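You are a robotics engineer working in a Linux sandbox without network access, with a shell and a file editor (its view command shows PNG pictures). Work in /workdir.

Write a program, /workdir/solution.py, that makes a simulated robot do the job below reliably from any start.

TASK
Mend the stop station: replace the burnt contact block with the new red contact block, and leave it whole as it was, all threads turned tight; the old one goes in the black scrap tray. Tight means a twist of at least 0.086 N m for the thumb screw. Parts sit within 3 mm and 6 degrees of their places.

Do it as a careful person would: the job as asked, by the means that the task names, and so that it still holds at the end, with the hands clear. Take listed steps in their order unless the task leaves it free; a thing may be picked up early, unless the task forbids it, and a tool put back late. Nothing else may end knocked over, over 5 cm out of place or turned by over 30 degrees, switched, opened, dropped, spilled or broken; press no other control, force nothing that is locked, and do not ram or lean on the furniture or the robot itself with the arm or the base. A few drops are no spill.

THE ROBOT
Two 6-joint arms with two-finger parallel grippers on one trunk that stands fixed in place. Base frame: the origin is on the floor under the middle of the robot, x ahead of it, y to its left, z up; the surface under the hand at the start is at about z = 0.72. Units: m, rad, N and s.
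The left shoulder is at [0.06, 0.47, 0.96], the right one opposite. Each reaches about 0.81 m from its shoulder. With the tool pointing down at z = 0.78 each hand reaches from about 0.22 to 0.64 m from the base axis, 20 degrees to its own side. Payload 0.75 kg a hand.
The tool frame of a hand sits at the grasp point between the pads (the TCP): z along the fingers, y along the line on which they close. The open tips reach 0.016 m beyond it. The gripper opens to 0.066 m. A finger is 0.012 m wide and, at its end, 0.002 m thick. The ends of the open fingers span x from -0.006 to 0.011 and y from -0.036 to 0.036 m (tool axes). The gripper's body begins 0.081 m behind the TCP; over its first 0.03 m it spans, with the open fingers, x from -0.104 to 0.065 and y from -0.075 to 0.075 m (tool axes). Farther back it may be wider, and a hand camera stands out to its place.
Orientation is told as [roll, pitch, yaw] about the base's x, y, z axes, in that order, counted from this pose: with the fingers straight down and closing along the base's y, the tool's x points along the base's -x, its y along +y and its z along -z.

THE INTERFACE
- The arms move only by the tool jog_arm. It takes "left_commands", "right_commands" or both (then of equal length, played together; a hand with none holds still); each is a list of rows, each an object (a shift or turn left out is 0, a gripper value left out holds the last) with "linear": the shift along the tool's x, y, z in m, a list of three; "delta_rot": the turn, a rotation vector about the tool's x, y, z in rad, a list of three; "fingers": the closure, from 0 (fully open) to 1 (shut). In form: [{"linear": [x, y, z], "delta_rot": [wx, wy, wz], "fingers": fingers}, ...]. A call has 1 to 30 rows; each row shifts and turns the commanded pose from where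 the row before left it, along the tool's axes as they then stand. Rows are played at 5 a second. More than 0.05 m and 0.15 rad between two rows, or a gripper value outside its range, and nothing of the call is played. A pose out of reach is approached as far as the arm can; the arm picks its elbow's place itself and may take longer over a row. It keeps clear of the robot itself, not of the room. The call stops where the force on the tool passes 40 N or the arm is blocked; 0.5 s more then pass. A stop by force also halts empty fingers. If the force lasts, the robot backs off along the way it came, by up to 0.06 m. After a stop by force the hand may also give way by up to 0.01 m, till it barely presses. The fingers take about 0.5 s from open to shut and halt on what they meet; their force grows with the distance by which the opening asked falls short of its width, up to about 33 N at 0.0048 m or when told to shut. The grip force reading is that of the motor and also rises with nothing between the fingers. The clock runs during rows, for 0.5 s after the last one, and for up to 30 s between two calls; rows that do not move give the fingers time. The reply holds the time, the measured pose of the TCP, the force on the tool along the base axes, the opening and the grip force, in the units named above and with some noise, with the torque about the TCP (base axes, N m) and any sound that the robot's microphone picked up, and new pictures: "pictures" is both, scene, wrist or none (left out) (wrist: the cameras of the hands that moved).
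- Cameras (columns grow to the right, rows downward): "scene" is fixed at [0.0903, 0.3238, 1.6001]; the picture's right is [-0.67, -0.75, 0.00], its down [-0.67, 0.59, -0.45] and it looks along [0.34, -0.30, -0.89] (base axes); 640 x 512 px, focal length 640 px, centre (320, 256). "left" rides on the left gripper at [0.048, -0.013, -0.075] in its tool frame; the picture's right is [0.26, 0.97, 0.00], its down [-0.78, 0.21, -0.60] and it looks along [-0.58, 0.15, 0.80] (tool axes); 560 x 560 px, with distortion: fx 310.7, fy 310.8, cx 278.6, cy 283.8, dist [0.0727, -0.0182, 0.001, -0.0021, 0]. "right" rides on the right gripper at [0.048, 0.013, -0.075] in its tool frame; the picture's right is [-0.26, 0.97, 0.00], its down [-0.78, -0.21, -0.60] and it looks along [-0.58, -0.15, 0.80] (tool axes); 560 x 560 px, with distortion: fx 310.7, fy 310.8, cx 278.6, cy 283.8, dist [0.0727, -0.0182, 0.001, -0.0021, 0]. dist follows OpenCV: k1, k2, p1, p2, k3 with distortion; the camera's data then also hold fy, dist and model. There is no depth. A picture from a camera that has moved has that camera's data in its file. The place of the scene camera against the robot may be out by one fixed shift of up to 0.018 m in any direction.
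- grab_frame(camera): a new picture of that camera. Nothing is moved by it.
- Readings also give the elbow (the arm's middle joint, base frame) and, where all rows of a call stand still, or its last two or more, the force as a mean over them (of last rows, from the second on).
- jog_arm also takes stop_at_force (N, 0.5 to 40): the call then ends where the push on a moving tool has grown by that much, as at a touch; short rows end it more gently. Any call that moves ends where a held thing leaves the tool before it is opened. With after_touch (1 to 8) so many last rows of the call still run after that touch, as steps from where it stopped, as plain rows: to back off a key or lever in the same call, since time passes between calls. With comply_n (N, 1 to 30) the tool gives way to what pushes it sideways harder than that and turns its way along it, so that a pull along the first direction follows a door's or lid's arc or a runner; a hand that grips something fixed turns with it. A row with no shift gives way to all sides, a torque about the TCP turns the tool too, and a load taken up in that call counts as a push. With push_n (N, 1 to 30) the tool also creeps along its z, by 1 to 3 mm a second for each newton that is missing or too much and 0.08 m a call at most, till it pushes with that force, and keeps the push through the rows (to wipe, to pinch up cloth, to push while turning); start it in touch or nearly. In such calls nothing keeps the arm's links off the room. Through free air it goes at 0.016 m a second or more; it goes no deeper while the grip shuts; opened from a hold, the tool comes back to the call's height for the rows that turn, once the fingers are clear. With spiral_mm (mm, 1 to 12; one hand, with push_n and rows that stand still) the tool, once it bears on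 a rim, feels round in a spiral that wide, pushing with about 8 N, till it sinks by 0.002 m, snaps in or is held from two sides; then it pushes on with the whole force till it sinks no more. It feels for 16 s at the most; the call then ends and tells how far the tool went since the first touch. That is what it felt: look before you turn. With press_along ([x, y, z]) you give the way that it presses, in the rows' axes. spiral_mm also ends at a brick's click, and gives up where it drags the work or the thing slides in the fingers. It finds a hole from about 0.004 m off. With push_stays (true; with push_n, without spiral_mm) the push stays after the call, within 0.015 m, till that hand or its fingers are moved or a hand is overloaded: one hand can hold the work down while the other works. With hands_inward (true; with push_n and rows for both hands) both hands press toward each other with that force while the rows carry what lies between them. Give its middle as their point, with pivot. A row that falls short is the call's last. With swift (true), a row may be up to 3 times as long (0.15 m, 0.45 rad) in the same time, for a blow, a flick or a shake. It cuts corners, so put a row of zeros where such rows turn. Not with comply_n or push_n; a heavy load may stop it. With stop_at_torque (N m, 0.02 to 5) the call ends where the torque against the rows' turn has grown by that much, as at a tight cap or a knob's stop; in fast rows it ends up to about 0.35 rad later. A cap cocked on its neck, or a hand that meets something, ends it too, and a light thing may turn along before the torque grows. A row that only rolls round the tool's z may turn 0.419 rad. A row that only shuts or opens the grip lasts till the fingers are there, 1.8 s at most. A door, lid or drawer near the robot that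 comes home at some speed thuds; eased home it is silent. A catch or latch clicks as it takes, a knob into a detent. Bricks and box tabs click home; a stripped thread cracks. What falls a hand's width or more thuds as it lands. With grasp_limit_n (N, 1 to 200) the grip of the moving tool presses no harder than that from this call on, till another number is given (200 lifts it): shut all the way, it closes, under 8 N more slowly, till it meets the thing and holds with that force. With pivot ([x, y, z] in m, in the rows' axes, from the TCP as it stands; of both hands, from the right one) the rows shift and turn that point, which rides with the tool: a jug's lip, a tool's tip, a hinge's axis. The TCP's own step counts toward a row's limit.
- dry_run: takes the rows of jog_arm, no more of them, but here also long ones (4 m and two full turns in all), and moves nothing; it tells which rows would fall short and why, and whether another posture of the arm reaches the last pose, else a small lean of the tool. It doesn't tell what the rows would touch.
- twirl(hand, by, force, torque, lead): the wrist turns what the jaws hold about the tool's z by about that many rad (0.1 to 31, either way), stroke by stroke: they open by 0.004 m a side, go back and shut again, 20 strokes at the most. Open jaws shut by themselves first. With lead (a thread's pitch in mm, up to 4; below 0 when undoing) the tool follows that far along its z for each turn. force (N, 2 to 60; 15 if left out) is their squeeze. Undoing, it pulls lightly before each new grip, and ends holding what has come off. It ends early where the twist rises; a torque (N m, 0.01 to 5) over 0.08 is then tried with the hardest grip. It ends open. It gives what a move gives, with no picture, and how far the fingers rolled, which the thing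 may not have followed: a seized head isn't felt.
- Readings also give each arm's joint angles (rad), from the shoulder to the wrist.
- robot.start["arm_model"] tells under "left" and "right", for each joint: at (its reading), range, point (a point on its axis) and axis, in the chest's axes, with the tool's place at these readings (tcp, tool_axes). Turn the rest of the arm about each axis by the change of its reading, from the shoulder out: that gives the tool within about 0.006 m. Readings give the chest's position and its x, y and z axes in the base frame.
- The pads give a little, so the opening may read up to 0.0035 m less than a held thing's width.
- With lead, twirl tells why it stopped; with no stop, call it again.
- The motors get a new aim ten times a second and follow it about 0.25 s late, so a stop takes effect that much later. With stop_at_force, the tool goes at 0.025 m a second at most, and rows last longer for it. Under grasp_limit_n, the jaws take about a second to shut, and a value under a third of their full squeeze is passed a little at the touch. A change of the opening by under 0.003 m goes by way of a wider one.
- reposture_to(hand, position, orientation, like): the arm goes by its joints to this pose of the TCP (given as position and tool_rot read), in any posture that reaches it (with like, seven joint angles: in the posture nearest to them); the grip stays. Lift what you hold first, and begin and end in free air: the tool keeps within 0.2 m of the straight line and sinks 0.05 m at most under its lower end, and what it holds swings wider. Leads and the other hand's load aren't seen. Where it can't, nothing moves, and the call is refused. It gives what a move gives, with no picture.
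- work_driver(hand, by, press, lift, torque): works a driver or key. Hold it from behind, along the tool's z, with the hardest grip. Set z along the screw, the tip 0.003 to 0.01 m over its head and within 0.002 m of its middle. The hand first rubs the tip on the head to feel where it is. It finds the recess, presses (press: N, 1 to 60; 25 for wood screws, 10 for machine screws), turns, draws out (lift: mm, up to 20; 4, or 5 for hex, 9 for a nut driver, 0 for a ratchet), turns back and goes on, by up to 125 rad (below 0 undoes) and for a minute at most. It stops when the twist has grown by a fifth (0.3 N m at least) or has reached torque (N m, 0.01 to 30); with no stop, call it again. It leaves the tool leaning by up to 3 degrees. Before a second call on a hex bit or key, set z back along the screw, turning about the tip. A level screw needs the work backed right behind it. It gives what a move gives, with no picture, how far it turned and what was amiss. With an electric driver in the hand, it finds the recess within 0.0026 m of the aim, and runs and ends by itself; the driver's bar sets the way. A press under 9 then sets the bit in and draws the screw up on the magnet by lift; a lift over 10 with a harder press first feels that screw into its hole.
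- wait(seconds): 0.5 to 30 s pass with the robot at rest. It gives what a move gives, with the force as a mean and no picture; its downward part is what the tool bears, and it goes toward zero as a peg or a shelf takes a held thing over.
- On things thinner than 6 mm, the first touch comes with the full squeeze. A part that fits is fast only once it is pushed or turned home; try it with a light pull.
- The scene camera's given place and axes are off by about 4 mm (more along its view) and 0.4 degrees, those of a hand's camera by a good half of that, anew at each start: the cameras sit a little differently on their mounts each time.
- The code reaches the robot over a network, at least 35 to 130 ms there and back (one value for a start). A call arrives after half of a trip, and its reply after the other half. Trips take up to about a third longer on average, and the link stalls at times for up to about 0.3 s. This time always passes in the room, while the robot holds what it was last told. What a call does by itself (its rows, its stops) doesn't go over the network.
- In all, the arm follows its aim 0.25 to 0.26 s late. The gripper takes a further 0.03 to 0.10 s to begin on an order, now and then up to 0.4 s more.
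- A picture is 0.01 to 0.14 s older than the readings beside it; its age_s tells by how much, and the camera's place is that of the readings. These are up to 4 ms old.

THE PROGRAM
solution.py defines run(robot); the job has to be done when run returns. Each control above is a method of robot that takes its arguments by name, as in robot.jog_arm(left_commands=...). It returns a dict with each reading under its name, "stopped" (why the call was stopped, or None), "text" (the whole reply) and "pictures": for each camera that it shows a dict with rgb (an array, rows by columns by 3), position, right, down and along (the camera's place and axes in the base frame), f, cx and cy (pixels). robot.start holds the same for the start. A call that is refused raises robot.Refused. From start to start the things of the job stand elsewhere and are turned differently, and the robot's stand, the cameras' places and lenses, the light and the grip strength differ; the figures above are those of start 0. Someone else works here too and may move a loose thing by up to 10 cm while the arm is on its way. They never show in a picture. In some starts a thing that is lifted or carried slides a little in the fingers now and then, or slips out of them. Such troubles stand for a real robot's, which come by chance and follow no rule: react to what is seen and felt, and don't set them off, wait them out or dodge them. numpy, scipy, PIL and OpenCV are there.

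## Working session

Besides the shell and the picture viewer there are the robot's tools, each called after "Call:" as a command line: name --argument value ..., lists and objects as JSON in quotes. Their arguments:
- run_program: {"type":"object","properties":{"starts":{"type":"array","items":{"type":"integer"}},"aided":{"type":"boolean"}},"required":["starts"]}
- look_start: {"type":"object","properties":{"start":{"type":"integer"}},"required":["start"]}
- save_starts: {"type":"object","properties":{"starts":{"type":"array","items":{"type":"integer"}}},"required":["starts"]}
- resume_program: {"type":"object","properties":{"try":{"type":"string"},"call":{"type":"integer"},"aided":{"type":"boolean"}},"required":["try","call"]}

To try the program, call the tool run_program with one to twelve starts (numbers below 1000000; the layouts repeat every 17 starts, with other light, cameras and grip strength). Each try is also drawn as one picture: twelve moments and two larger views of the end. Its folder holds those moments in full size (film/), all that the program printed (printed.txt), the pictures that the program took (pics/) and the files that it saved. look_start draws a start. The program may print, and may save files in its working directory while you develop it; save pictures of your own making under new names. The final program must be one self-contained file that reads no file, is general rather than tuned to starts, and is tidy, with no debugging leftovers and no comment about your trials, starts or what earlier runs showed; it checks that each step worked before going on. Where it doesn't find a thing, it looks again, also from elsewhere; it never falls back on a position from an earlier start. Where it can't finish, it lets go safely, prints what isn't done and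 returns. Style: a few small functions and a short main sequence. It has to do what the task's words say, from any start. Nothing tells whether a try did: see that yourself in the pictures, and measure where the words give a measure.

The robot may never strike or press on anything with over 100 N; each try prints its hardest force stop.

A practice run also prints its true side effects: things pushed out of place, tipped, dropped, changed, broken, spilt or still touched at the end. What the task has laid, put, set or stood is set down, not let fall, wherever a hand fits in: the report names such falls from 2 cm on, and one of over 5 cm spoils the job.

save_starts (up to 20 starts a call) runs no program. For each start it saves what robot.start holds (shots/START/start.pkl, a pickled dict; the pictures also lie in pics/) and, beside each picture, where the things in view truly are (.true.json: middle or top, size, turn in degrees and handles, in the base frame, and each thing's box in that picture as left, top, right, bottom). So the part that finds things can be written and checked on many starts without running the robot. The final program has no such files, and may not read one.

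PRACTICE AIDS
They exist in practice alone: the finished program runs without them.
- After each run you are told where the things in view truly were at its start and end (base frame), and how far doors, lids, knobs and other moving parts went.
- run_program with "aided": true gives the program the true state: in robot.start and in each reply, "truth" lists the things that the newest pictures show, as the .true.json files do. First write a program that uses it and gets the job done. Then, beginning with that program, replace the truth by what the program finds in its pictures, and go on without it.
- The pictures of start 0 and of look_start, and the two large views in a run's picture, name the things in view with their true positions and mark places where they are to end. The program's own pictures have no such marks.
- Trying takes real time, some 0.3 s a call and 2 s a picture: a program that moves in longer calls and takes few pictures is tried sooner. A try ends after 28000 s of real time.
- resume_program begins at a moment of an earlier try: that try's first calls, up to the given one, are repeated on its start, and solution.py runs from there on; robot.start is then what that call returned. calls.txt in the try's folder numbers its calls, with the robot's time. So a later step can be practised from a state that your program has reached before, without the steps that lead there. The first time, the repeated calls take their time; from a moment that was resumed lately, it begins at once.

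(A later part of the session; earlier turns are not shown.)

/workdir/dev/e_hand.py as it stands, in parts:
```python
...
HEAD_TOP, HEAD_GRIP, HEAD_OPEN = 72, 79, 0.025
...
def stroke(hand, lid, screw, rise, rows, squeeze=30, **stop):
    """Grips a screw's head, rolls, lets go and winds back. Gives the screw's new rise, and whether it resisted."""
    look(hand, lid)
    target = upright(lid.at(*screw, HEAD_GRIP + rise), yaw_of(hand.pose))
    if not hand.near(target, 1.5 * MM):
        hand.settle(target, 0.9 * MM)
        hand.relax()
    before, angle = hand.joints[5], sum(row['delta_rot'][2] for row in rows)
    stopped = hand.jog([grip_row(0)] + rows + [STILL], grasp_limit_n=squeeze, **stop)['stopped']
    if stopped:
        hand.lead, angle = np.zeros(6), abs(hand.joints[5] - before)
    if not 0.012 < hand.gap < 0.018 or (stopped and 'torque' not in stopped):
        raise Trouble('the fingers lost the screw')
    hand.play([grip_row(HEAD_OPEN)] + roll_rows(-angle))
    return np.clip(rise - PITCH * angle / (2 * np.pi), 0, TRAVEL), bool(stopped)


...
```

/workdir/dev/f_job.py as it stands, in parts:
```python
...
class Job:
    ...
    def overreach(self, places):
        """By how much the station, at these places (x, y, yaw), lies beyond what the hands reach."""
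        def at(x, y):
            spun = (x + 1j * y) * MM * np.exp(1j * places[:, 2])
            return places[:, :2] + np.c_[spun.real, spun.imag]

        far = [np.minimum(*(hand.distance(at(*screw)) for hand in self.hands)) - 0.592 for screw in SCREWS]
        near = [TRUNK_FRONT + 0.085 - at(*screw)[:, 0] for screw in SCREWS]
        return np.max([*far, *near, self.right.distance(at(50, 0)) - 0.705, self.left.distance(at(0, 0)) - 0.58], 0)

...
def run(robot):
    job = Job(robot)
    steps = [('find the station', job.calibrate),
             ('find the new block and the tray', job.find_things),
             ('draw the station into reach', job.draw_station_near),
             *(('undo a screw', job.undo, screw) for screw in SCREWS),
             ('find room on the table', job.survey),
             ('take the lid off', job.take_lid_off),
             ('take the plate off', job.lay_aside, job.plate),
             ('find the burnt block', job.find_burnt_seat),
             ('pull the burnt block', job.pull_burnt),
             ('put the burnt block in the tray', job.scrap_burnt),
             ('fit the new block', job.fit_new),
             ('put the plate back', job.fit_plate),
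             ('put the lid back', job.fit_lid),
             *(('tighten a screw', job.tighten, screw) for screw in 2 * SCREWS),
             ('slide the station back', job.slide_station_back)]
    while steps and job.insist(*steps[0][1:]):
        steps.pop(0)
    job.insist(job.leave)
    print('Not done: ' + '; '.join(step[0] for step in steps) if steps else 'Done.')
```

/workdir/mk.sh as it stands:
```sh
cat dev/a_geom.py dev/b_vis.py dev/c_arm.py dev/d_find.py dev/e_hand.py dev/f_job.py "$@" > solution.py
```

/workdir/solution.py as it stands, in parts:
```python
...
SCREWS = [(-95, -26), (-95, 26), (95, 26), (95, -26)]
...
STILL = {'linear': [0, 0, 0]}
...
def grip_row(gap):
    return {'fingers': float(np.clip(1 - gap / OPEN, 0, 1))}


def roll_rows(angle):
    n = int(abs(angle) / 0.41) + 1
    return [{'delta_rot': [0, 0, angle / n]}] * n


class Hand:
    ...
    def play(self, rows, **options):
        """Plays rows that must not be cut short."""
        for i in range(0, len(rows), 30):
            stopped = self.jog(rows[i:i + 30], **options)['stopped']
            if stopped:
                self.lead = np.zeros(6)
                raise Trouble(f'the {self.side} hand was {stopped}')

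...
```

```bash
cd /workdir; grep -n "STEP" runs/052_start1007/log.txt | tail -12; awk '/STEP 22 /,/STEP 23 /' runs/052_start1007/log.txt; awk '/STEP 20 /,/STEP 21 /' runs/052_start1010/log.txt
```

```text
204:1150.1 STEP 14 fit_plate [] real 917 cpu 39
225:1253.7 STEP 15 fit_lid [] real 990 cpu 41
246:1343.9 STEP 16 tighten [(-95, -26)] real 1082 cpu 42
281:1489.3 STEP 17 tighten [(-95, 26)] real 1222 cpu 45
313:1642.4 STEP 18 tighten [(95, 26)] real 1343 cpu 48
351:1823.1 STEP 19 tighten [(95, -26)] real 1497 cpu 51
383:1981.0 STEP 20 tighten [(-95, -26)] real 1637 cpu 54
397:2037.2 STEP 21 tighten [(-95, 26)] real 1676 cpu 55
411:2110.2 STEP 22 tighten [(95, 26)] real 1724 cpu 57
428:2174.3 STEP 23 tighten [(95, -26)] real 1766 cpu 58
442:2225.2 STEP 24 slide_station_back [] real 1800 cpu 59
443:2225.2 STEP 25 leave [] real 1800 cpu 59
2110.2 STEP 22 tighten [(95, 26)] real 1724 cpu 57
2132.3   look 177 r lid 0.94 [-0.1 -2.1 -0.6  0.3  0.4 -0.1] at [ 0.348 -0.014  0.72 ] -135 true [0.34, -0.015, 0.764] -134.0 tilt 0 screw -54
2132.3   screw_rise 1.0 view 177
2140.9   look 178 r lid 0.91 [ 0.  -0.8  0.6 -0.2 -0.1  0. ] at [ 0.348 -0.015  0.72 ] -134 true [0.34, -0.015, 0.764] -134.0 tilt 0 screw -54
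2148.4     ! right  stopped in row 4 (right hand): the torque grew by the amount asked; the commanded pose is now the measured one
2149.6   stroke 5.50 rolled 0.30 rise 0.96 STOP
2150.7   look 179 r lid 0.89 [-0.1 -0.   0.   0.  -0.1 -0. ] at [ 0.348 -0.015  0.72 ] -135 true [0.34, -0.015, 0.764] -134.0 tilt 0 screw -40
2153.3     ! right  stopped in row 5 (right hand): the torque grew by the amount asked; the commanded pose is now the measured one
2154.4   stroke 0.49 rolled 0.09 rise 0.95 STOP
2155.4   look 180 r lid 0.90 [-0.2  0.   0.  -0.   0.   0.1] at [ 0.348 -0.015  0.72 ] -134 true [0.34, -0.015, 0.764] -134.0 tilt 0 screw -45
2159.7   stroke 0.90 rolled 0.87 rise 0.85 
2160.7   look 181 r lid 0.87 [ 0.1  0.1 -0.   0.1 -0.1  0. ] at [ 0.348 -0.015  0.72 ] -134 true [0.341, -0.015, 0.764] -134.0 tilt 0 screw -53
2163.4     ! right  stopped in row 7 (right hand): the torque grew by the amount asked; the commanded pose is now the measured one
2164.8   stroke 0.49 rolled 0.13 rise 0.95 STOP
2164.8   pull_tight True
2174.3   look 182 r lid 0.94 [ 0.6  0.4 -0.5  0.1  0.1  0. ] at [ 0.349 -0.015  0.72 ] -134 true [0.34, -0.015, 0.764] -134.0 tilt 0 screw -53
2174.3   screw_rise 1.0 view 182
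2174.3 STEP 23 tighten [(95, -26)] real 1766 cpu 58
1500.8 STEP 20 tighten [(-95, -26)] real 1301 cpu 47
1508.2   look 149 l lid 0.98 [ 2.3 -1.7 -0.2 -0.4  0.7  0.2] at [0.303 0.159 0.719] -92 true [0.294, 0.162, 0.764] -92.0 tilt 0 screw -50
1508.2   screw_rise -0.25 view 149
1518.3   look 150 l lid 1.00 [-0.9  2.  -0.7  0.7  0.  -0.4] at [0.302 0.161 0.719] -92 true [0.294, 0.162, 0.764] -92.0 tilt 0 screw -50
1532.6   stroke 0.49 rolled 0.47 rise 0.00 
1532.6   pull_tight False
1533.6   look 151 l lid 1.00 [-0.1 -0.3 -0.7  0.  -0.   0. ] at [0.302 0.161 0.718] -92 true [0.294, 0.162, 0.764] -92.0 tilt 0 screw -53
1537.2     ! left  stopped in row 8 (left hand): the torque grew by the amount asked; the commanded pose is now the measured one
1539.4   stroke 5.50 rolled 2.15 rise 0.00 STOP
1540.4   look 152 l lid 1.00 [-0.6  0.3 -0.2 -0.  -0.   0.2] at [0.302 0.161 0.718] -92 true [0.294, 0.163, 0.764] -92.0 tilt 0 screw -54
1545.4     ! left  stopped in row 8 (left hand): the torque grew by the amount asked; the commanded pose is now the measured one
1546.5   stroke 0.49 rolled 0.16 rise 0.00 STOP
1547.5   look 153 l lid 1.00 [ 0.1 -0.1  0.2 -0.   0.   0. ] at [0.302 0.161 0.718] -92 true [0.294, 0.163, 0.764] -92.0 tilt 0 screw -55
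1557.8   stroke 0.90 rolled 0.87 rise 0.00 
1558.8   look 154 l lid 1.00 [ 0.   0.2 -0.1  0.  -0.  -0. ] at [0.302 0.161 0.718] -92 true [0.294, 0.163, 0.764] -92.0 tilt 0 screw -56
1563.8     ! left  stopped in row 11 (left hand): the torque grew by the amount asked; the commanded pose is now the measured one
1565.0   stroke 0.49 rolled 0.26 rise 0.00 STOP
1565.0   pull_tight True
1574.2   look 155 l lid 0.98 [ 0.6 -1.4  1.4 -0.7 -0.   0.2] at [0.302 0.16  0.719] -92 true [0.294, 0.163, 0.764] -92.0 tilt 0 screw -57
1574.2   screw_rise -0.25 view 155
1574.2 STEP 21 tighten [(-95, 26)] real 1359 cpu 49
```

```bash
cd /workdir; cp -r dev dev_v6; python3 - <<'E'
import re
p='dev/f_job.py'; s=open(p).read(); assert 'in 2 * SCREWS' in s; open(p,'w').write(s.replace('in 2 * SCREWS','in SCREWS'))
p='dev/e_hand.py'; s=open(p).read(); a="hand.play([grip_row(HEAD_OPEN)] + roll_rows(-angle))"; assert a in s
open(p,'w').write(s.replace(a,"hand.play([grip_row(HEAD_OPEN), STILL, STILL] + roll_rows(-angle))"))
E
sh mk.sh; wc -l solution.py; awk 'length>120' solution.py | wc -l; python3 -m pyflakes solution.py 2>&1 | head; python3 -c "import ast;ast.parse(open('solution.py').read())"; grep -n "open(\|pickle\|truth" solution.py; cat dev/a_geom.py
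```

```text
1402 solution.py
0
python3.13: No module named pyflakes
"""Mends the stop station: opens it, swaps the burnt contact block for the new one, and closes it again."""
from dataclasses import dataclass, replace
from itertools import product

import cv2
import numpy as np
from scipy.ndimage import gaussian_filter1d, map_coordinates
from scipy.optimize import least_squares
from scipy.spatial.transform import Rotation

MM, DEG = 1e-3, np.pi / 180
TABLE = 0.72
DOWN = np.diag([-1.0, 1.0, -1.0])


class Trouble(Exception):
    """A step that could not be done."""


# ---------------------------------------------------------------- geometry

def rot(v):
    return Rotation.from_rotvec(v).as_matrix()


def rotvec(R):
    return Rotation.from_matrix(R).as_rotvec()


def pose(R=np.eye(3), p=(0, 0, 0)):
    T = np.eye(4)
    T[:3, :3], T[:3, 3] = R, p
    return T


def inv(T):
    return pose(T[:3, :3].T, -T[:3, :3].T @ T[:3, 3])


def apply(T, points):
    return np.asarray(points) @ T[:3, :3].T + T[:3, 3]


def nudged(T, x):
    """T shifted by x[:3] and turned about its own origin by x[3:], both in the outer axes."""
    return pose(rot(x[3:]) @ T[:3, :3], T[:3, 3] + x[:3])


def difference(A, B):
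    """The nudge that takes B to A."""
    return np.r_[A[:3, 3] - B[:3, 3], rotvec(A[:3, :3] @ B[:3, :3].T)]


def raised(T, dz):
    return pose(T[:3, :3], T[:3, 3] + [0, 0, dz])


def turned(T, angle):
    return T @ pose(rot([0, 0, angle]))


def on_table(x, y, yaw):
    return pose(rot([0, 0, yaw]), [x, y, TABLE])


def yaw_of(T):
    return np.arctan2(-T[0, 1], T[1, 1])


def wrap(angle, period=2 * np.pi):
    return (angle + period / 2) % period - period / 2


def upright(p, yaw):
    """The tool at p, fingers straight down."""
    return pose(rot([0, 0, yaw]) @ DOWN, p)


def lathe(x, y, profile, n=32):
    """Points of an upright round body; all in mm, the profile as (radius, height) pairs."""
    a = np.arange(n) * 2 * np.pi / n
    return MM * np.vstack([np.c_[x + r * np.cos(a), y + r * np.sin(a), np.full(n, z)] for r, z in profile])


def box(half_x, half_y, z0, z1, x=0, y=0, bevel=0):
    """Corners of a box with bevelled edges; all in mm."""
    signs = np.array([[a, b, c] for a in (-1, 1) for b in (-1, 1) for c in (-1, 1)])
    halves = np.array([half_x, half_y, (z1 - z0) / 2]) - (bevel * (1 - np.eye(3)) if bevel else np.zeros((1, 3)))
    return MM * ((halves[:, None] * signs).reshape(-1, 3) + [x, y, (z0 + z1) / 2])
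```

```bash
cd /workdir; cat dev/b_vis.py
```

```text
# ---------------------------------------------------------------- shapes of the things
# A shape is a list of convex parts (colour, points); a part without a colour only hides others.
# The station's parts share one frame: on the table under the middle of the lid, x toward the blue button.

SCREWS = [(-95, -26), (-95, 26), (95, 26), (95, -26)]
RED_SEATS, SEAT_FLOOR, SEAT_RIM = (-67, -33), 4, 11
BUTTON = [(12.2, 66.3), (12.2, 73.65), (11.3, 75.2)]
MUSHROOM = [(13.2, 66.6), (18.7, 73.7), (18.7, 81.4), (17.7, 82.4), (10.2, 86.2)]
LID = ([('yellow', box(104.9, 35.9, 23.65, 57)), ('red', lathe(-50, 0, MUSHROOM)),
        ('green', lathe(0, 0, BUTTON)), ('blue', lathe(50, 0, BUTTON))]
       + [(None, lathe(x, y, [(8, 57), (8, 77)], 12)) for x, y in SCREWS])
PLATE = ([('white', box(81.85, 28.95, 34.4, 37.8))]
         + [('shade', lathe(x, 0, [(9, 37.8), (9, 40.1)])) for x in (-50, 0, 50)]
         + [(None, box(2.5, 13, 37.8, 48.5, x)) for x in (-25, 25)])
BOSSES = ([('white', lathe(x, y, [(6.2, 22.1)], 20)) for x, y in SCREWS]
          + [('shade', lathe(x, y, [(3, 21.3)], 16)) for x, y in SCREWS])
TRAY = [('dark', box(50, 37.5, 0, 24, bevel=2))]
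BURNT = [('rust', box(6.9, 16.9, 0, 28, bevel=1.2))]


def block(colour, x=0, foot=0):
    return ([(colour, box(6.9, 16.9, foot, foot + 28, x, bevel=1.2)), ('white', box(3.5, 4.5, foot + 28, foot + 30, x))]
            + [('yellow', lathe(x, y, [(3.15, foot + 28.2)], 16)) for y in (-11.5, 11.5)])


def block_faces(shape):
    """A block's shape and grip when it stands on its foot, lies on its side and stands on its end."""
    for axes in (np.eye(3), [[0, 1, 0], [0, 0, 1], [1, 0, 0]], [[-1, 0, 0], [0, 0, 1], [0, 1, 0]]):
        parts = [(colour, points @ np.transpose(axes)) for colour, points in shape]
        low, size = parts[0][1].min(0), np.ptp(parts[0][1], axis=0)
        yield dict(shape=[(colour, points - low - size * [0.5, 0.5, 0]) for colour, points in parts],
                   width=size[0] - MM, opening=size[0] + 9 * MM, height=max(size[2] / MM + 1, 19))


def open_base(sound=(), hidden=()):
    """The base with sound red blocks in some seats, and blocks that only hide in others."""
    blocks = [('blue', 50), ('green', 2)] + [('red', x) for x in sound]
    seats = blocks[:2] + [('red', x) for x in RED_SEATS]
    return (BOSSES + [part for colour, x in blocks for part in block(colour, x, SEAT_FLOOR)]
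            + [(colour, box(9.2, 19.8, 4.5, 11.2, x)) for colour, x in seats]
            + [(None, box(7, 17, SEAT_FLOOR, 34, x)) for x in hidden]
            + [(None, lathe(x, y, [(3, 4), (3, 42)], 8)) for x, y in ((25, -23), (-25, 23))])


def finger_edges(gap):
    """Short pieces of the fingertips' outline, in the tool frame."""
    pieces, t = [], np.linspace(0.15, 0.9, 8)[:, None]
    for s in (-1, 1):
        front, back, outer = np.array([[7.9, 0, 16.4], [-1.55, -0.2 * s, 16], [7.63, 2.5 * s, 16.4]])
        for a, b in ((front, back), (back, back + [-8.5, 2.2 * s, -25]), (outer + [5.2, 10.3 * s, -25], outer)):
            pieces.append(np.stack([a + t * (b - a), a + (t + 0.01 * s) * (b - a)], 1) * MM + [0, s * gap / 2, 0])
    return np.concatenate(pieces)


def finger_bodies(gap):
    """Convex bodies that cover the fingers, in the tool frame."""
    blade = [[9, -0.5, 17], [-3, -0.5, 17], [9, 3, 17], [-26, 3, -55], [22, 30, -50], [26, 4, -45], [-15, 30, -55]]
    root = [[24, 3, -25], [24, 32, -30], [-30, 3, -60], [-30, 40, -60], [30, 3, -62], [30, 40, -62]]
    return [(np.array(b) * MM + [0, gap / 2, 0]) * [1, s, 1] for s in (-1, 1) for b in (blade, root)]


# ---------------------------------------------------------------- seeing

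HUES = {
    'yellow': lambda r, g, b: np.minimum(r - b, 1.5 * (g - b)),
    'red': lambda r, g, b: r - 1.4 * g,
    'rust': lambda r, g, b: 1.5 * np.minimum(r - g, 2 * (r - g) - 2 * abs(g - b)),
    'green': lambda r, g, b: np.minimum(g - r, 1.5 * (g - b)),
    'blue': lambda r, g, b: b - r,
}
GREYS = {
    'dark': lambda r, g, b: 110 - np.maximum(np.maximum(r, g), b),
    'white': lambda r, g, b: np.minimum(np.minimum(r, g), b),
    'shade': lambda r, g, b: 255 - np.minimum(np.minimum(r, g), b),
}


def hull(points):
    """Indices and flat coordinates of the outline of points in a camera's frame."""
    flat = points[:, :2] / np.maximum(points[:, 2:], 0.004)
    order = cv2.convexHull(flat.astype(np.float32), returnPoints=False)[:, 0]
    return order, flat[order]


def within(polygon, points, margin):
    side = np.roll(polygon, -1, 0) - polygon
    out = side[:, ::-1] * [1, -1] / (np.linalg.norm(side, axis=1)[:, None] + 1e-12)
    return (points @ out.T < (polygon * out).sum(1) + margin).all(-1)


class View:
    """A picture with its camera's pose, and the bodies (in the camera's frame) that cover a part of it."""

    def __init__(self, picture):
        self.rgb = picture['rgb'].astype(np.float32)
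        axes = np.column_stack([picture['right'], picture['down'], picture['along']])
        self.camera = pose(Rotation.from_matrix(axes).as_matrix(), picture['position'])
        self.focal = np.array([picture['f'], picture.get('fy', picture['f'])])
        self.centre = np.array([picture['cx'], picture['cy']])
        self.dist = np.array(picture.get('dist', np.zeros(5)), float)
        self.covers, self.layers = [], {}

    def layer(self, colour):
        """How strongly each pixel has this colour."""
        if colour not in self.layers:
            gain = np.sqrt(220 / (self.rgb.max(2) + 20)) if colour in HUES else 1     # evens out light and shade
            self.layers[colour] = np.maximum({**HUES, **GREYS}[colour](*np.moveaxis(self.rgb, 2, 0)), 0) * gain
        return self.layers[colour]

    def pixels(self, local):
        """Where points in the camera's frame show."""
        x, y = np.moveaxis(local[..., :2] / np.maximum(local[..., 2:], 0.004), -1, 0)
        k1, k2, p1, p2, k3 = self.dist
        r = np.minimum(x * x + y * y, 3)
        g = 1 + r * (k1 + r * (k2 + r * k3))
        bent = [x * g + 2 * p1 * x * y + p2 * (r + 2 * x * x), y * g + 2 * p2 * x * y + p1 * (r + 2 * y * y)]
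        return np.stack(bent, -1) * self.focal + self.centre

    def shows(self, local):
        """Which points in the camera's frame are in the picture and not covered."""
        pixels, flat = self.pixels(local), local[..., :2] / np.maximum(local[..., 2:], 0.004)
        shows = (local[..., 2] > 0.02) & (pixels > 6).all(-1) & (pixels < np.array(self.rgb.shape[1::-1]) - 7).all(-1)
        for body in self.covers:
            shows &= ~within(hull(body)[1], flat, 4 / self.focal[0])
        return shows

    def sample(self, image, points):
        """An image's values at a grid of points in the room, and which of them show."""
        local = apply(inv(self.camera), points)
        return cv2.remap(image, self.pixels(local).astype(np.float32), None, cv2.INTER_LINEAR), self.shows(local)

    def normals(self, pieces):
        pixels = self.pixels(pieces)
        along = pixels[:, 1] - pixels[:, 0]
        return pixels[:, 0], along[:, ::-1] * [1, -1] / (np.linalg.norm(along, axis=1)[:, None] + 1e-12)

    def edges(self, colour, pixels, normals, reach):
        """The steps out of this colour near the pixels, along the normals, and which are clear."""
        t = np.arange(-reach - 3, reach + 3.01, 0.5)
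        line = pixels[:, None] + t[:, None] * normals[:, None]
        side = (normals[:, ::-1] * [1, -1])[:, None]
        profile = sum(map_coordinates(self.layer(colour), (line + k * side).T[::-1], order=1, mode='nearest').T
                      for k in (-1, 0, 1)) / 3
        fall = -2 * gaussian_filter1d(profile, 1.6, axis=1, order=1, mode='nearest')
        outermost = 1 / (1 + (profile / 80) ** 2) if colour in HUES else 1          # not the step from light to shade
        i, k = np.arange(len(pixels)), 6 + (fall * outermost * np.exp(-0.5 * (t / reach) ** 2))[:, 6:-6].argmax(1)
        for _ in range(3):
            k = k - 1 + np.argmax([fall[i, k - 1], fall[i, k], fall[i, k + 1]], 0)
        a, b, c = fall[i, k - 1], fall[i, k], fall[i, k + 1]
        offset = t[k] + 0.25 * np.clip((a - c) / np.minimum(a - 2 * b + c, -1e-6), -2, 2)
        return pixels + offset[:, None] * normals, b > 5


def outline(view, shape, to_camera):
    """For each coloured part, the points of its outline that show: (colour, points, pixels, normals)."""
    hulls, tops = [hull(apply(to_camera, points)) for _, points in shape], [points[:, 2].max() for _, points in shape]
    for k, (colour, points) in enumerate(shape):
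        if colour is None:
            continue
        order, flat = hulls[k]
        count = np.clip(np.linalg.norm(np.roll(flat, -1, 0) - flat, axis=1) * view.focal[0] / 4, 1, 90).astype(int)
        a, b = points[np.repeat(order, count)], points[np.repeat(np.roll(order, -1), count)]
        t = np.concatenate([(np.arange(n) + 0.5) / n for n in count])[:, None]
        pieces = np.stack([a + t * (b - a), a + (t + 0.01) * (b - a)], 1)
        local = apply(to_camera, pieces)
        shows, flat = view.shows(local[:, 0]), local[:, 0, :2] / local[:, 0, 2:]
        for j, (other, _) in enumerate(shape):
            under = shows & ((pieces[:, 0, 2] < tops[j] - MM) | (other == colour))
            if j != k and under.any():
                shows[under] = ~within(hulls[j][1], flat[under], 3 / view.focal[0])
        if shows.any():
            yield colour, pieces[shows, 0], *view.normals(local[shows])


def robust_step(misses, x, spread, scale):
    """One Gauss-Newton step on pixel misses that ignores outliers; x is held to 0 by `spread`."""
    r = misses(x)
    J = np.array([(misses(x + step) - r) / 1e-6 for step in 1e-6 * np.eye(len(x))]).T
    weight, prior = 0.25 / (scale ** 2 + r ** 2), 1 / spread ** 2
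    return x - np.linalg.solve(J.T @ (J * weight[:, None]) + np.diag(prior), J.T @ (weight * r) + prior * x)


def fit(view, shape, place, spread, reach=16):
    """Fits a shape's outline to the picture, within `spread` of a place. Gives the share that matches, and the pose."""
    x, to_camera = np.zeros(6), inv(view.camera)
    while reach > 1.9:
        found = [(points, normals, *view.edges(colour, pixels, normals, round(reach)), [len(points)] * len(points))
                 for colour, points, pixels, normals in outline(view, shape, to_camera @ nudged(place, x))]
        if sum(part[3].sum() for part in found) < 12:
            return 0, place
        points, normals, targets, clear, sizes = map(np.concatenate, zip(*found))

        def misses(x):
            return ((view.pixels(apply(to_camera @ nudged(place, x), points)) - targets) * normals).sum(1) * clear

        for _ in range(3):
            x = robust_step(misses, x, spread, max(0.5, reach / 4))
        reach *= 0.75
    slack = 0.8 + 0.15 * MM * view.focal[0] / apply(to_camera @ place, points)[:, 2]
    return np.average(clear & (abs(misses(x)) < slack), weights=sizes ** -0.5), nudged(place, x)


def refit(view, shape, place, spread):
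    """Like fit, but where the match is poor it also starts from places round about."""
    best = fit(view, shape, place, spread)
    for a in np.arange(6) * np.pi / 3:
        if best[0] < 0.68:
            other = fit(view, shape, nudged(place, 6 * MM * np.r_[np.cos(a), np.sin(a), 0, 0, 0, 0]), spread)
            best = other if other[0] > best[0] + 0.03 else best
    return best


def true_mount(view, mount, gap):
    """The share of the fingertips' outline that matches, and the camera's place on the hand that they tell."""
    pieces, x = finger_edges(gap), np.zeros(3)
    for reach in (18, 14, 12, 9, 6, 4, 3):
        pixels, normals = view.normals(apply(inv(mount), pieces - x))
        targets, clear = view.edges('dark', pixels, -normals, reach)

        def misses(x):
            return ((view.pixels(apply(inv(mount), pieces[:, 0] - x)) - targets) * normals).sum(1) * clear

        for _ in range(3):
            x = robust_step(misses, x, np.full(3, 4 * MM), reach / 6)
    return np.mean(clear & (abs(misses(x)) < 0.7)), pose(p=x) @ mount


def stamp(flat):
    """A convex figure (corners in cells) as a mask centred on the cell (0, 0)."""
    k = int(abs(flat).max()) + 4
    mask = np.zeros((2 * k + 1, 2 * k + 1), np.uint8)
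    return cv2.fillConvexPoly(mask, cv2.convexHull(np.round((flat + k) * 16).astype(np.int32)), 1, shift=4)


def contrast(values, shows, flat):
    """For a convex figure (corners in cells) laid on each cell of a map: how much it stands out from its border."""
    shift = np.round(flat.mean(0)).astype(int)
    inside = stamp(flat - shift)
    ring = cv2.dilate(inside, np.ones((5, 5), np.uint8)) - inside
    a, b, seen_a, seen_b = (cv2.filter2D(np.float32(image), -1, mask / mask.sum())
                            for image in (values * shows, shows) for mask in (inside, ring))
    score = np.tanh((a / (seen_a + 0.01) - b / (seen_b + 0.01)) / 70) * np.minimum(seen_a, seen_b)
    return np.roll(score, -shift[::-1], (0, 1))


def search(view, shape, middle, radius, turns, others=()):
    """The few level poses, round a point and beside other things, at which the shape's top faces stand out best."""
    span = max(np.linalg.norm(points[:, :2], axis=1).max() for _, points in shape)
    cell = 2 * MM if span < 0.05 else 3.5 * MM
    parts = [(colour, points) for colour, points in shape if colour and np.ptp(points[:, 0]) > 3.5 * cell]
    steps = np.arange(-radius - span - 5 * cell, radius + span + 5 * cell, cell)
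    grid = np.dstack(np.meshgrid(steps, steps, [0.0])) + middle
    maps = [view.sample(view.layer(colour), grid + [0, 0, points[:, 2].max()]) for colour, points in parts]
    sight = (view.camera[:3, 3] - middle) / (view.camera[2, 3] - middle[2])
    scores = np.zeros((len(turns), *grid.shape[:2]), np.float32)
    for score, turn in zip(scores, turns):
        for (_, points), (values, shows) in zip(parts, maps):
            flat = (points @ rot([0, 0, turn]).T + sight * (points[:, 2:].max() - points[:, 2:]))[:, :2] / cell
            score += contrast(values, shows, flat) / len(parts)
    allowed = [np.linalg.norm(grid - middle, axis=2) < radius] + [other.beside(grid) for other in others]
    best = scores.max(0) * np.all(allowed, 0)
    for _ in range(3):
        i = np.unravel_index(best.argmax(), best.shape)
        if best[i] > 0.2:
            yield pose(rot([0, 0, turns[scores[:, i[0], i[1]].argmax()]]), grid[i])
        best[np.linalg.norm(grid - grid[i], axis=2) < 0.02] = 0
```

```bash
cd /workdir; cat dev/d_find.py
```

```text
# ---------------------------------------------------------------- finding things

LARGE = np.r_[5 * MM, 5 * MM, 1.2 * MM, 0.6 * DEG, 0.6 * DEG, 1.5 * DEG]     # how far a thing may be from where
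SMALL = np.r_[4 * MM, 4 * MM, 0.8 * MM, 0.1 * DEG, 0.1 * DEG, 3 * DEG]       # it is expected, by its size
LOOSE = np.repeat([6 * MM, 4 * DEG], 3)                                      # or after a fall
CELL = 4 * MM
FIELD = np.dstack(np.meshgrid(np.arange(0.1, 0.7, CELL), np.arange(-0.4, 0.9, CELL), [TABLE]))


@dataclass(eq=False)
class Thing:
    """A shape, how it is gripped, and where it was last seen."""
    name: str
    shape: list
    spread: np.ndarray
    period: float = np.pi                       # the turn after which it looks the same
    height: float = 0                           # of the tool over its frame when gripped, mm
    yaws: tuple = (np.pi / 2, -np.pi / 2)
    leans: tuple = (0,)
    width: float = 0
    opening: float = OPEN
    squeeze: float = FULL
    place: np.ndarray = None
    rest: float = 0                             # the height of its frame over the table when at rest
    sure: bool = False
    fallen: bool = False                        # it may then lie askew, or on another face
    faces: tuple = ({},)                        # what is different about it on each face that it can lie on

    @property
    def points(self):
        return np.vstack([points for _, points in self.shape])

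    @property
    def level(self):
        """Its place, laid level on what it rests on."""
        return raised(on_table(*self.place[:2, 3], yaw_of(self.place)), self.rest)

    @property
    def askew(self):
        return self.fallen and np.linalg.norm(difference(self.place, self.level) / LOOSE) > 1

    def at(self, x, y, z):
        return apply(self.place, np.array([x, y, z]) * MM)

    def beside(self, points, margin=5 * MM):
        """Which points lie outside its footprint."""
        return (abs(apply(inv(self.level), points))[..., :2] > abs(self.points[:, :2]).max(0) + margin).any(-1)


def check_load(hand, view):
    """Sees whether the load has slid in the fingers; it then counts as covering a part of the view."""
    load, spread = hand.load, np.repeat([2 * MM, 3 * DEG], 3)
    if hand.lost:
        raise Trouble(f'the {load.name} is not in the hand')
    kept = fit(view, load.shape, hand.pose @ hand.hold, spread / 1000, 2)[0]
    share, place = refit(view, load.shape, hand.pose @ hand.hold, spread)
    if share > max(kept + 0.15, 0.5):
        hand.hold = inv(hand.pose) @ place
    elif kept < 0.4:
        raise Trouble(f'the {load.name} does not show in the hand')
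    view.covers += [apply(inv(view.camera) @ hand.pose @ hand.hold, points) for _, points in load.shape]


def picture(hand):
    view = hand.view()
    if hand.load:
        check_load(hand, view)
    return view


def scene(hand):
    return View(hand.robot.grab_frame(camera='scene')['pictures']['scene'])


def look(hand, thing, radius=0):
    """Measures a thing's place anew from where the hand is, and searches within a radius if it has moved."""
    view = picture(hand)
    if hand.load and sum(len(part[1]) for part in outline(view, thing.shape, inv(view.camera) @ thing.level)) < 40:
        return view                                                         # hidden by the load
    share, place = refit(view, thing.shape, *((thing.place, LOOSE) if thing.askew else (thing.level, thing.spread)))
    if share > 0.55:
        thing.place = place
    elif not (radius and spot(view, thing, thing.place[:3, 3], radius, thing.spread)):
        thing.sure = False
        raise Trouble(f'the {thing.name} is not where it was')
    return view


def spot(view, thing, middle, radius, spread, others=()):
    """Looks for a thing round a point in one view, but not on the other things. Gives how well it shows, or 0."""
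    if thing.fallen:
        return spot_fallen(view, thing, middle, radius, spread, others)
    fits = [(0, None) if thing.place is None else fit(view, thing.shape, thing.level, spread)]
    if fits[0][0] < 0.8:
        turns = np.arange(0, thing.period, 15 * DEG) + (0 if thing.place is None else yaw_of(thing.place)) - np.pi / 2
        places = search(view, thing.shape, np.r_[middle[:2], TABLE + thing.rest], radius, turns, others)
        found = [refit(view, thing.shape, place, spread * [2, 2, 1, 1, 1, 4]) for place in places]
        fits += [(share, place) for share, place in found if all(other.beside(place[:3, 3]) for other in others)]
    return take_best(thing, fits)


def take_best(thing, fits):
    share, place = max(fits, key=lambda found: found[0], default=(0, None))
    if share < 0.68:
        return 0
    thing.place = place
    return share


def spot_fallen(view, thing, middle, radius, spread, others):
    """Like spot, for a thing that may lie on any of its faces or, if it has but one, lean on something."""
    ways = [replace(thing, fallen=False, **face) for face in thing.faces]
    shares = [spot(view, way, middle, radius, spread, others)
              * view.shows(apply(inv(view.camera) @ way.place, way.points)).mean() for way in ways]
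    if max(shares) > 0.6:
        vars(thing).update(vars(ways[np.argmax(shares)]), fallen=True)
        return max(shares)
    places, centre = [thing.place], pose(p=thing.shape[0][1].mean(0))
    if len(ways) == 1:
        turns = np.arange(-6, 6) * 15 * DEG + yaw_of(thing.place)
        tilts = [centre @ pose(rot([roll, pitch, 0]) @ rot([0, 0, flip])) @ inv(centre) for flip, roll, pitch
                 in product(np.arange(0, thing.period, np.pi), (0, 0.4, -0.4), (0, 0.25, -0.25))]
        level = search(view, thing.shape[:1], np.r_[middle[:2], TABLE + thing.rest + 0.025], radius, turns)
        places += [place @ tilt for place, tilt in product(level, tilts)]
    return take_best(thing, [fit(view, thing.shape, place, 3 * LOOSE, 24) for place in places])


def locate(hands, thing, others):
    """Finds a thing roughly: in the scene camera's picture, or else by going over the table."""
    for hand in hands:
        hand.park()
    rough = np.r_[5 * MM, 5 * MM, 8 * MM, 3 * DEG, 3 * DEG, 3 * DEG]
    if spot(scene(hands[0]), thing, [0.4, 0.12], 0.42, rough * [1, 1, 1, 0.2, 0.2, 1], others):
        return
    for point in [(0.32, 0.05), (0.48, 0.1), (0.45, 0.3), (0.3, 0.28), (0.3, 0.5), (0.3, -0.15), (0.48, -0.12)]:
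        hand = min(hands, key=lambda hand: hand.distance(point))
        hand.overlook(point)
        if spot(picture(hand), thing, point, 0.16, rough, others):
            return
    raise Trouble(f'the {thing.name} is nowhere to be seen')


def find(hands, thing, others):
    """Finds a thing with the camera of the nearer free hand, where it was last seen or else anywhere on the table."""
    for attempt in range(2):
        if thing.place is None or attempt:
            locate(hands, thing, others)
        middle = thing.place[:3, 3]
        seer = min(hands, key=lambda hand: hand.distance(middle) + (hand.load is not None))
        for eye in EYES[:3]:
            seer.overlook(middle, eye)
            if spot(picture(seer), thing, middle, 0.15, thing.spread, others):
                thing.sure = True
                return
    raise Trouble(f'the {thing.name} does not show from near')


def fit_joints(hands, lid, sightings):
    """Sets the joints' offsets and the lid's place by the sightings. Gives the hand of each sighting that agrees."""
    def misses(x):
        place, offsets = on_table(*x[12:]), dict(zip(hands, x[:12].reshape(2, 6)))
        seen = [hand.forward(joints + offsets[hand])[0] @ hand.mount @ local for hand, joints, local in sightings]
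        return np.array([difference(T, place) for T in seen]) / np.repeat([MM, DEG], 3)

    first = np.r_[hands[0].offsets, hands[1].offsets, lid.place[:2, 3], yaw_of(lid.place)]
    x = least_squares(lambda x: np.r_[misses(x).ravel(), 0.7 * x[:12] / np.tile(MISREAD, 2)], first,
                      x_scale=0.01, loss='soft_l1', f_scale=1.5).x
    (hands[0].offsets, hands[1].offsets), lid.place = x[:12].reshape(2, 6), on_table(*x[12:])
    return [hand for (hand, _, _), miss in zip(sightings, misses(x)) if abs(miss).max() < 4]


def calibrate(hands, lid):
    """Learns where the cameras sit and how far the joints' readings are off, by viewing the lid from all round."""
    locate(hands, lid, ())
    sightings, agreeing, rough = [], [], np.r_[8 * MM, 8 * MM, 10 * MM, 5 * DEG, 5 * DEG, 3 * DEG]
    for hand in hands:
        hand.fingers(OPEN)
        best, hand.offsets = 0.5, np.zeros(6)
        for eye in EYES:
            middle = lid.place[:3, 3]
            hand.overlook(middle, eye)
            view = hand.view()
            share, mount = true_mount(view, hand.mount, hand.gap)
            if share > best:
                best, hand.mount = share, mount
            if spot(view, lid, middle, 0.12, rough):
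                sightings.append((hand, hand.joints, inv(view.camera) @ lid.place))
                agreeing = fit_joints(hands, lid, sightings)
        if best == 0.5 or agreeing.count(hand) < 3:
            raise Trouble(f'the {hand.side} camera could not be calibrated')


def bare_table(view):
    """Which cells of the table show in a view, and which of them look bare."""
    image = np.log(cv2.GaussianBlur(view.rgb, (0, 0), 1.2) + 10)
    slope = np.hypot(*(cv2.Sobel(image.mean(2), -1, *order) for order in ((1, 0), (0, 1)))) / 8
    (colour, shows), (slope, _) = view.sample(image, FIELD), view.sample(cv2.dilate(slope, np.ones((3, 3))), FIELD)
    eye, light = view.camera[:3, 3], colour.mean(2)
    shows &= np.linalg.norm(FIELD[..., :2] - eye[:2], axis=2) < 1.3 * (eye[2] - TABLE)
    tint = colour - light[..., None]
    grey = shows & (light > np.log(100)) & (np.linalg.norm(tint, axis=2) < 0.2)
    cast = np.median(tint[grey], 0) if grey.any() else 0
    return shows, (light > np.log(75)) & (np.linalg.norm(tint - cast, axis=2) < 0.07) & (slope < 0.03)


def gone(view, thing):
    """Whether the table shows bare where a thing stood."""
    return bare_table(view)[1][~thing.beside(FIELD, 0)].mean() > 0.8


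def survey(stands, station):
    """The cells of the table that are free, as seen from some stands (hand, point, eye); the station counts as free."""
    seen, taken = np.zeros((2, *FIELD.shape[:2]), bool)
    for hand, point, eye in stands:
        hand.overlook(point, eye)
        view = picture(hand)
        view.covers.append(apply(inv(view.camera) @ station.level, box(124, 48, 0, 60)))
        view.covers.append(apply(inv(view.camera) @ station.level, box(105, 36, 60, 90)))
        shows, bare = bare_table(view)
        seen, taken = seen | shows, taken | (shows & ~bare)
    free = (seen | ~station.beside(FIELD, 0.03)) & ~taken
    past_edge = (taken.sum(0) > 0.5 * seen.sum(0)) & (FIELD[0, :, 0] < min(station.place[0, 3] - 0.03, 0.33))
    return free & ~np.maximum.accumulate(past_edge[::-1])[::-1]


def free_places(free, thing, yaws):
    """Places (x, y, yaw) all over the table, and the room that the thing would have round it at each."""
    room = cv2.distanceTransform(np.pad(free, 1).astype(np.uint8), cv2.DIST_L2, 5)[1:-1, 1:-1] * CELL
    half = abs(thing.points[:, :2]).max(0)
    footprint = np.dstack(np.meshgrid(*(np.linspace(-h, h, int(h / 0.012) + 2) for h in half), [0])).reshape(-1, 3)
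    middles, places, rooms = FIELD[room > 0][::3], [], []
    for yaw in yaws:
        cells = (middles[:, None] + footprint @ rot([0, 0, yaw]).T - FIELD[0, 0]) / CELL
        rooms.append(map_coordinates(room, [cells[..., 1], cells[..., 0]], order=1).min(1))
        places.append(np.c_[middles[:, :2], np.full(len(middles), yaw)])
    return np.vstack(places), np.concatenate(rooms)
```

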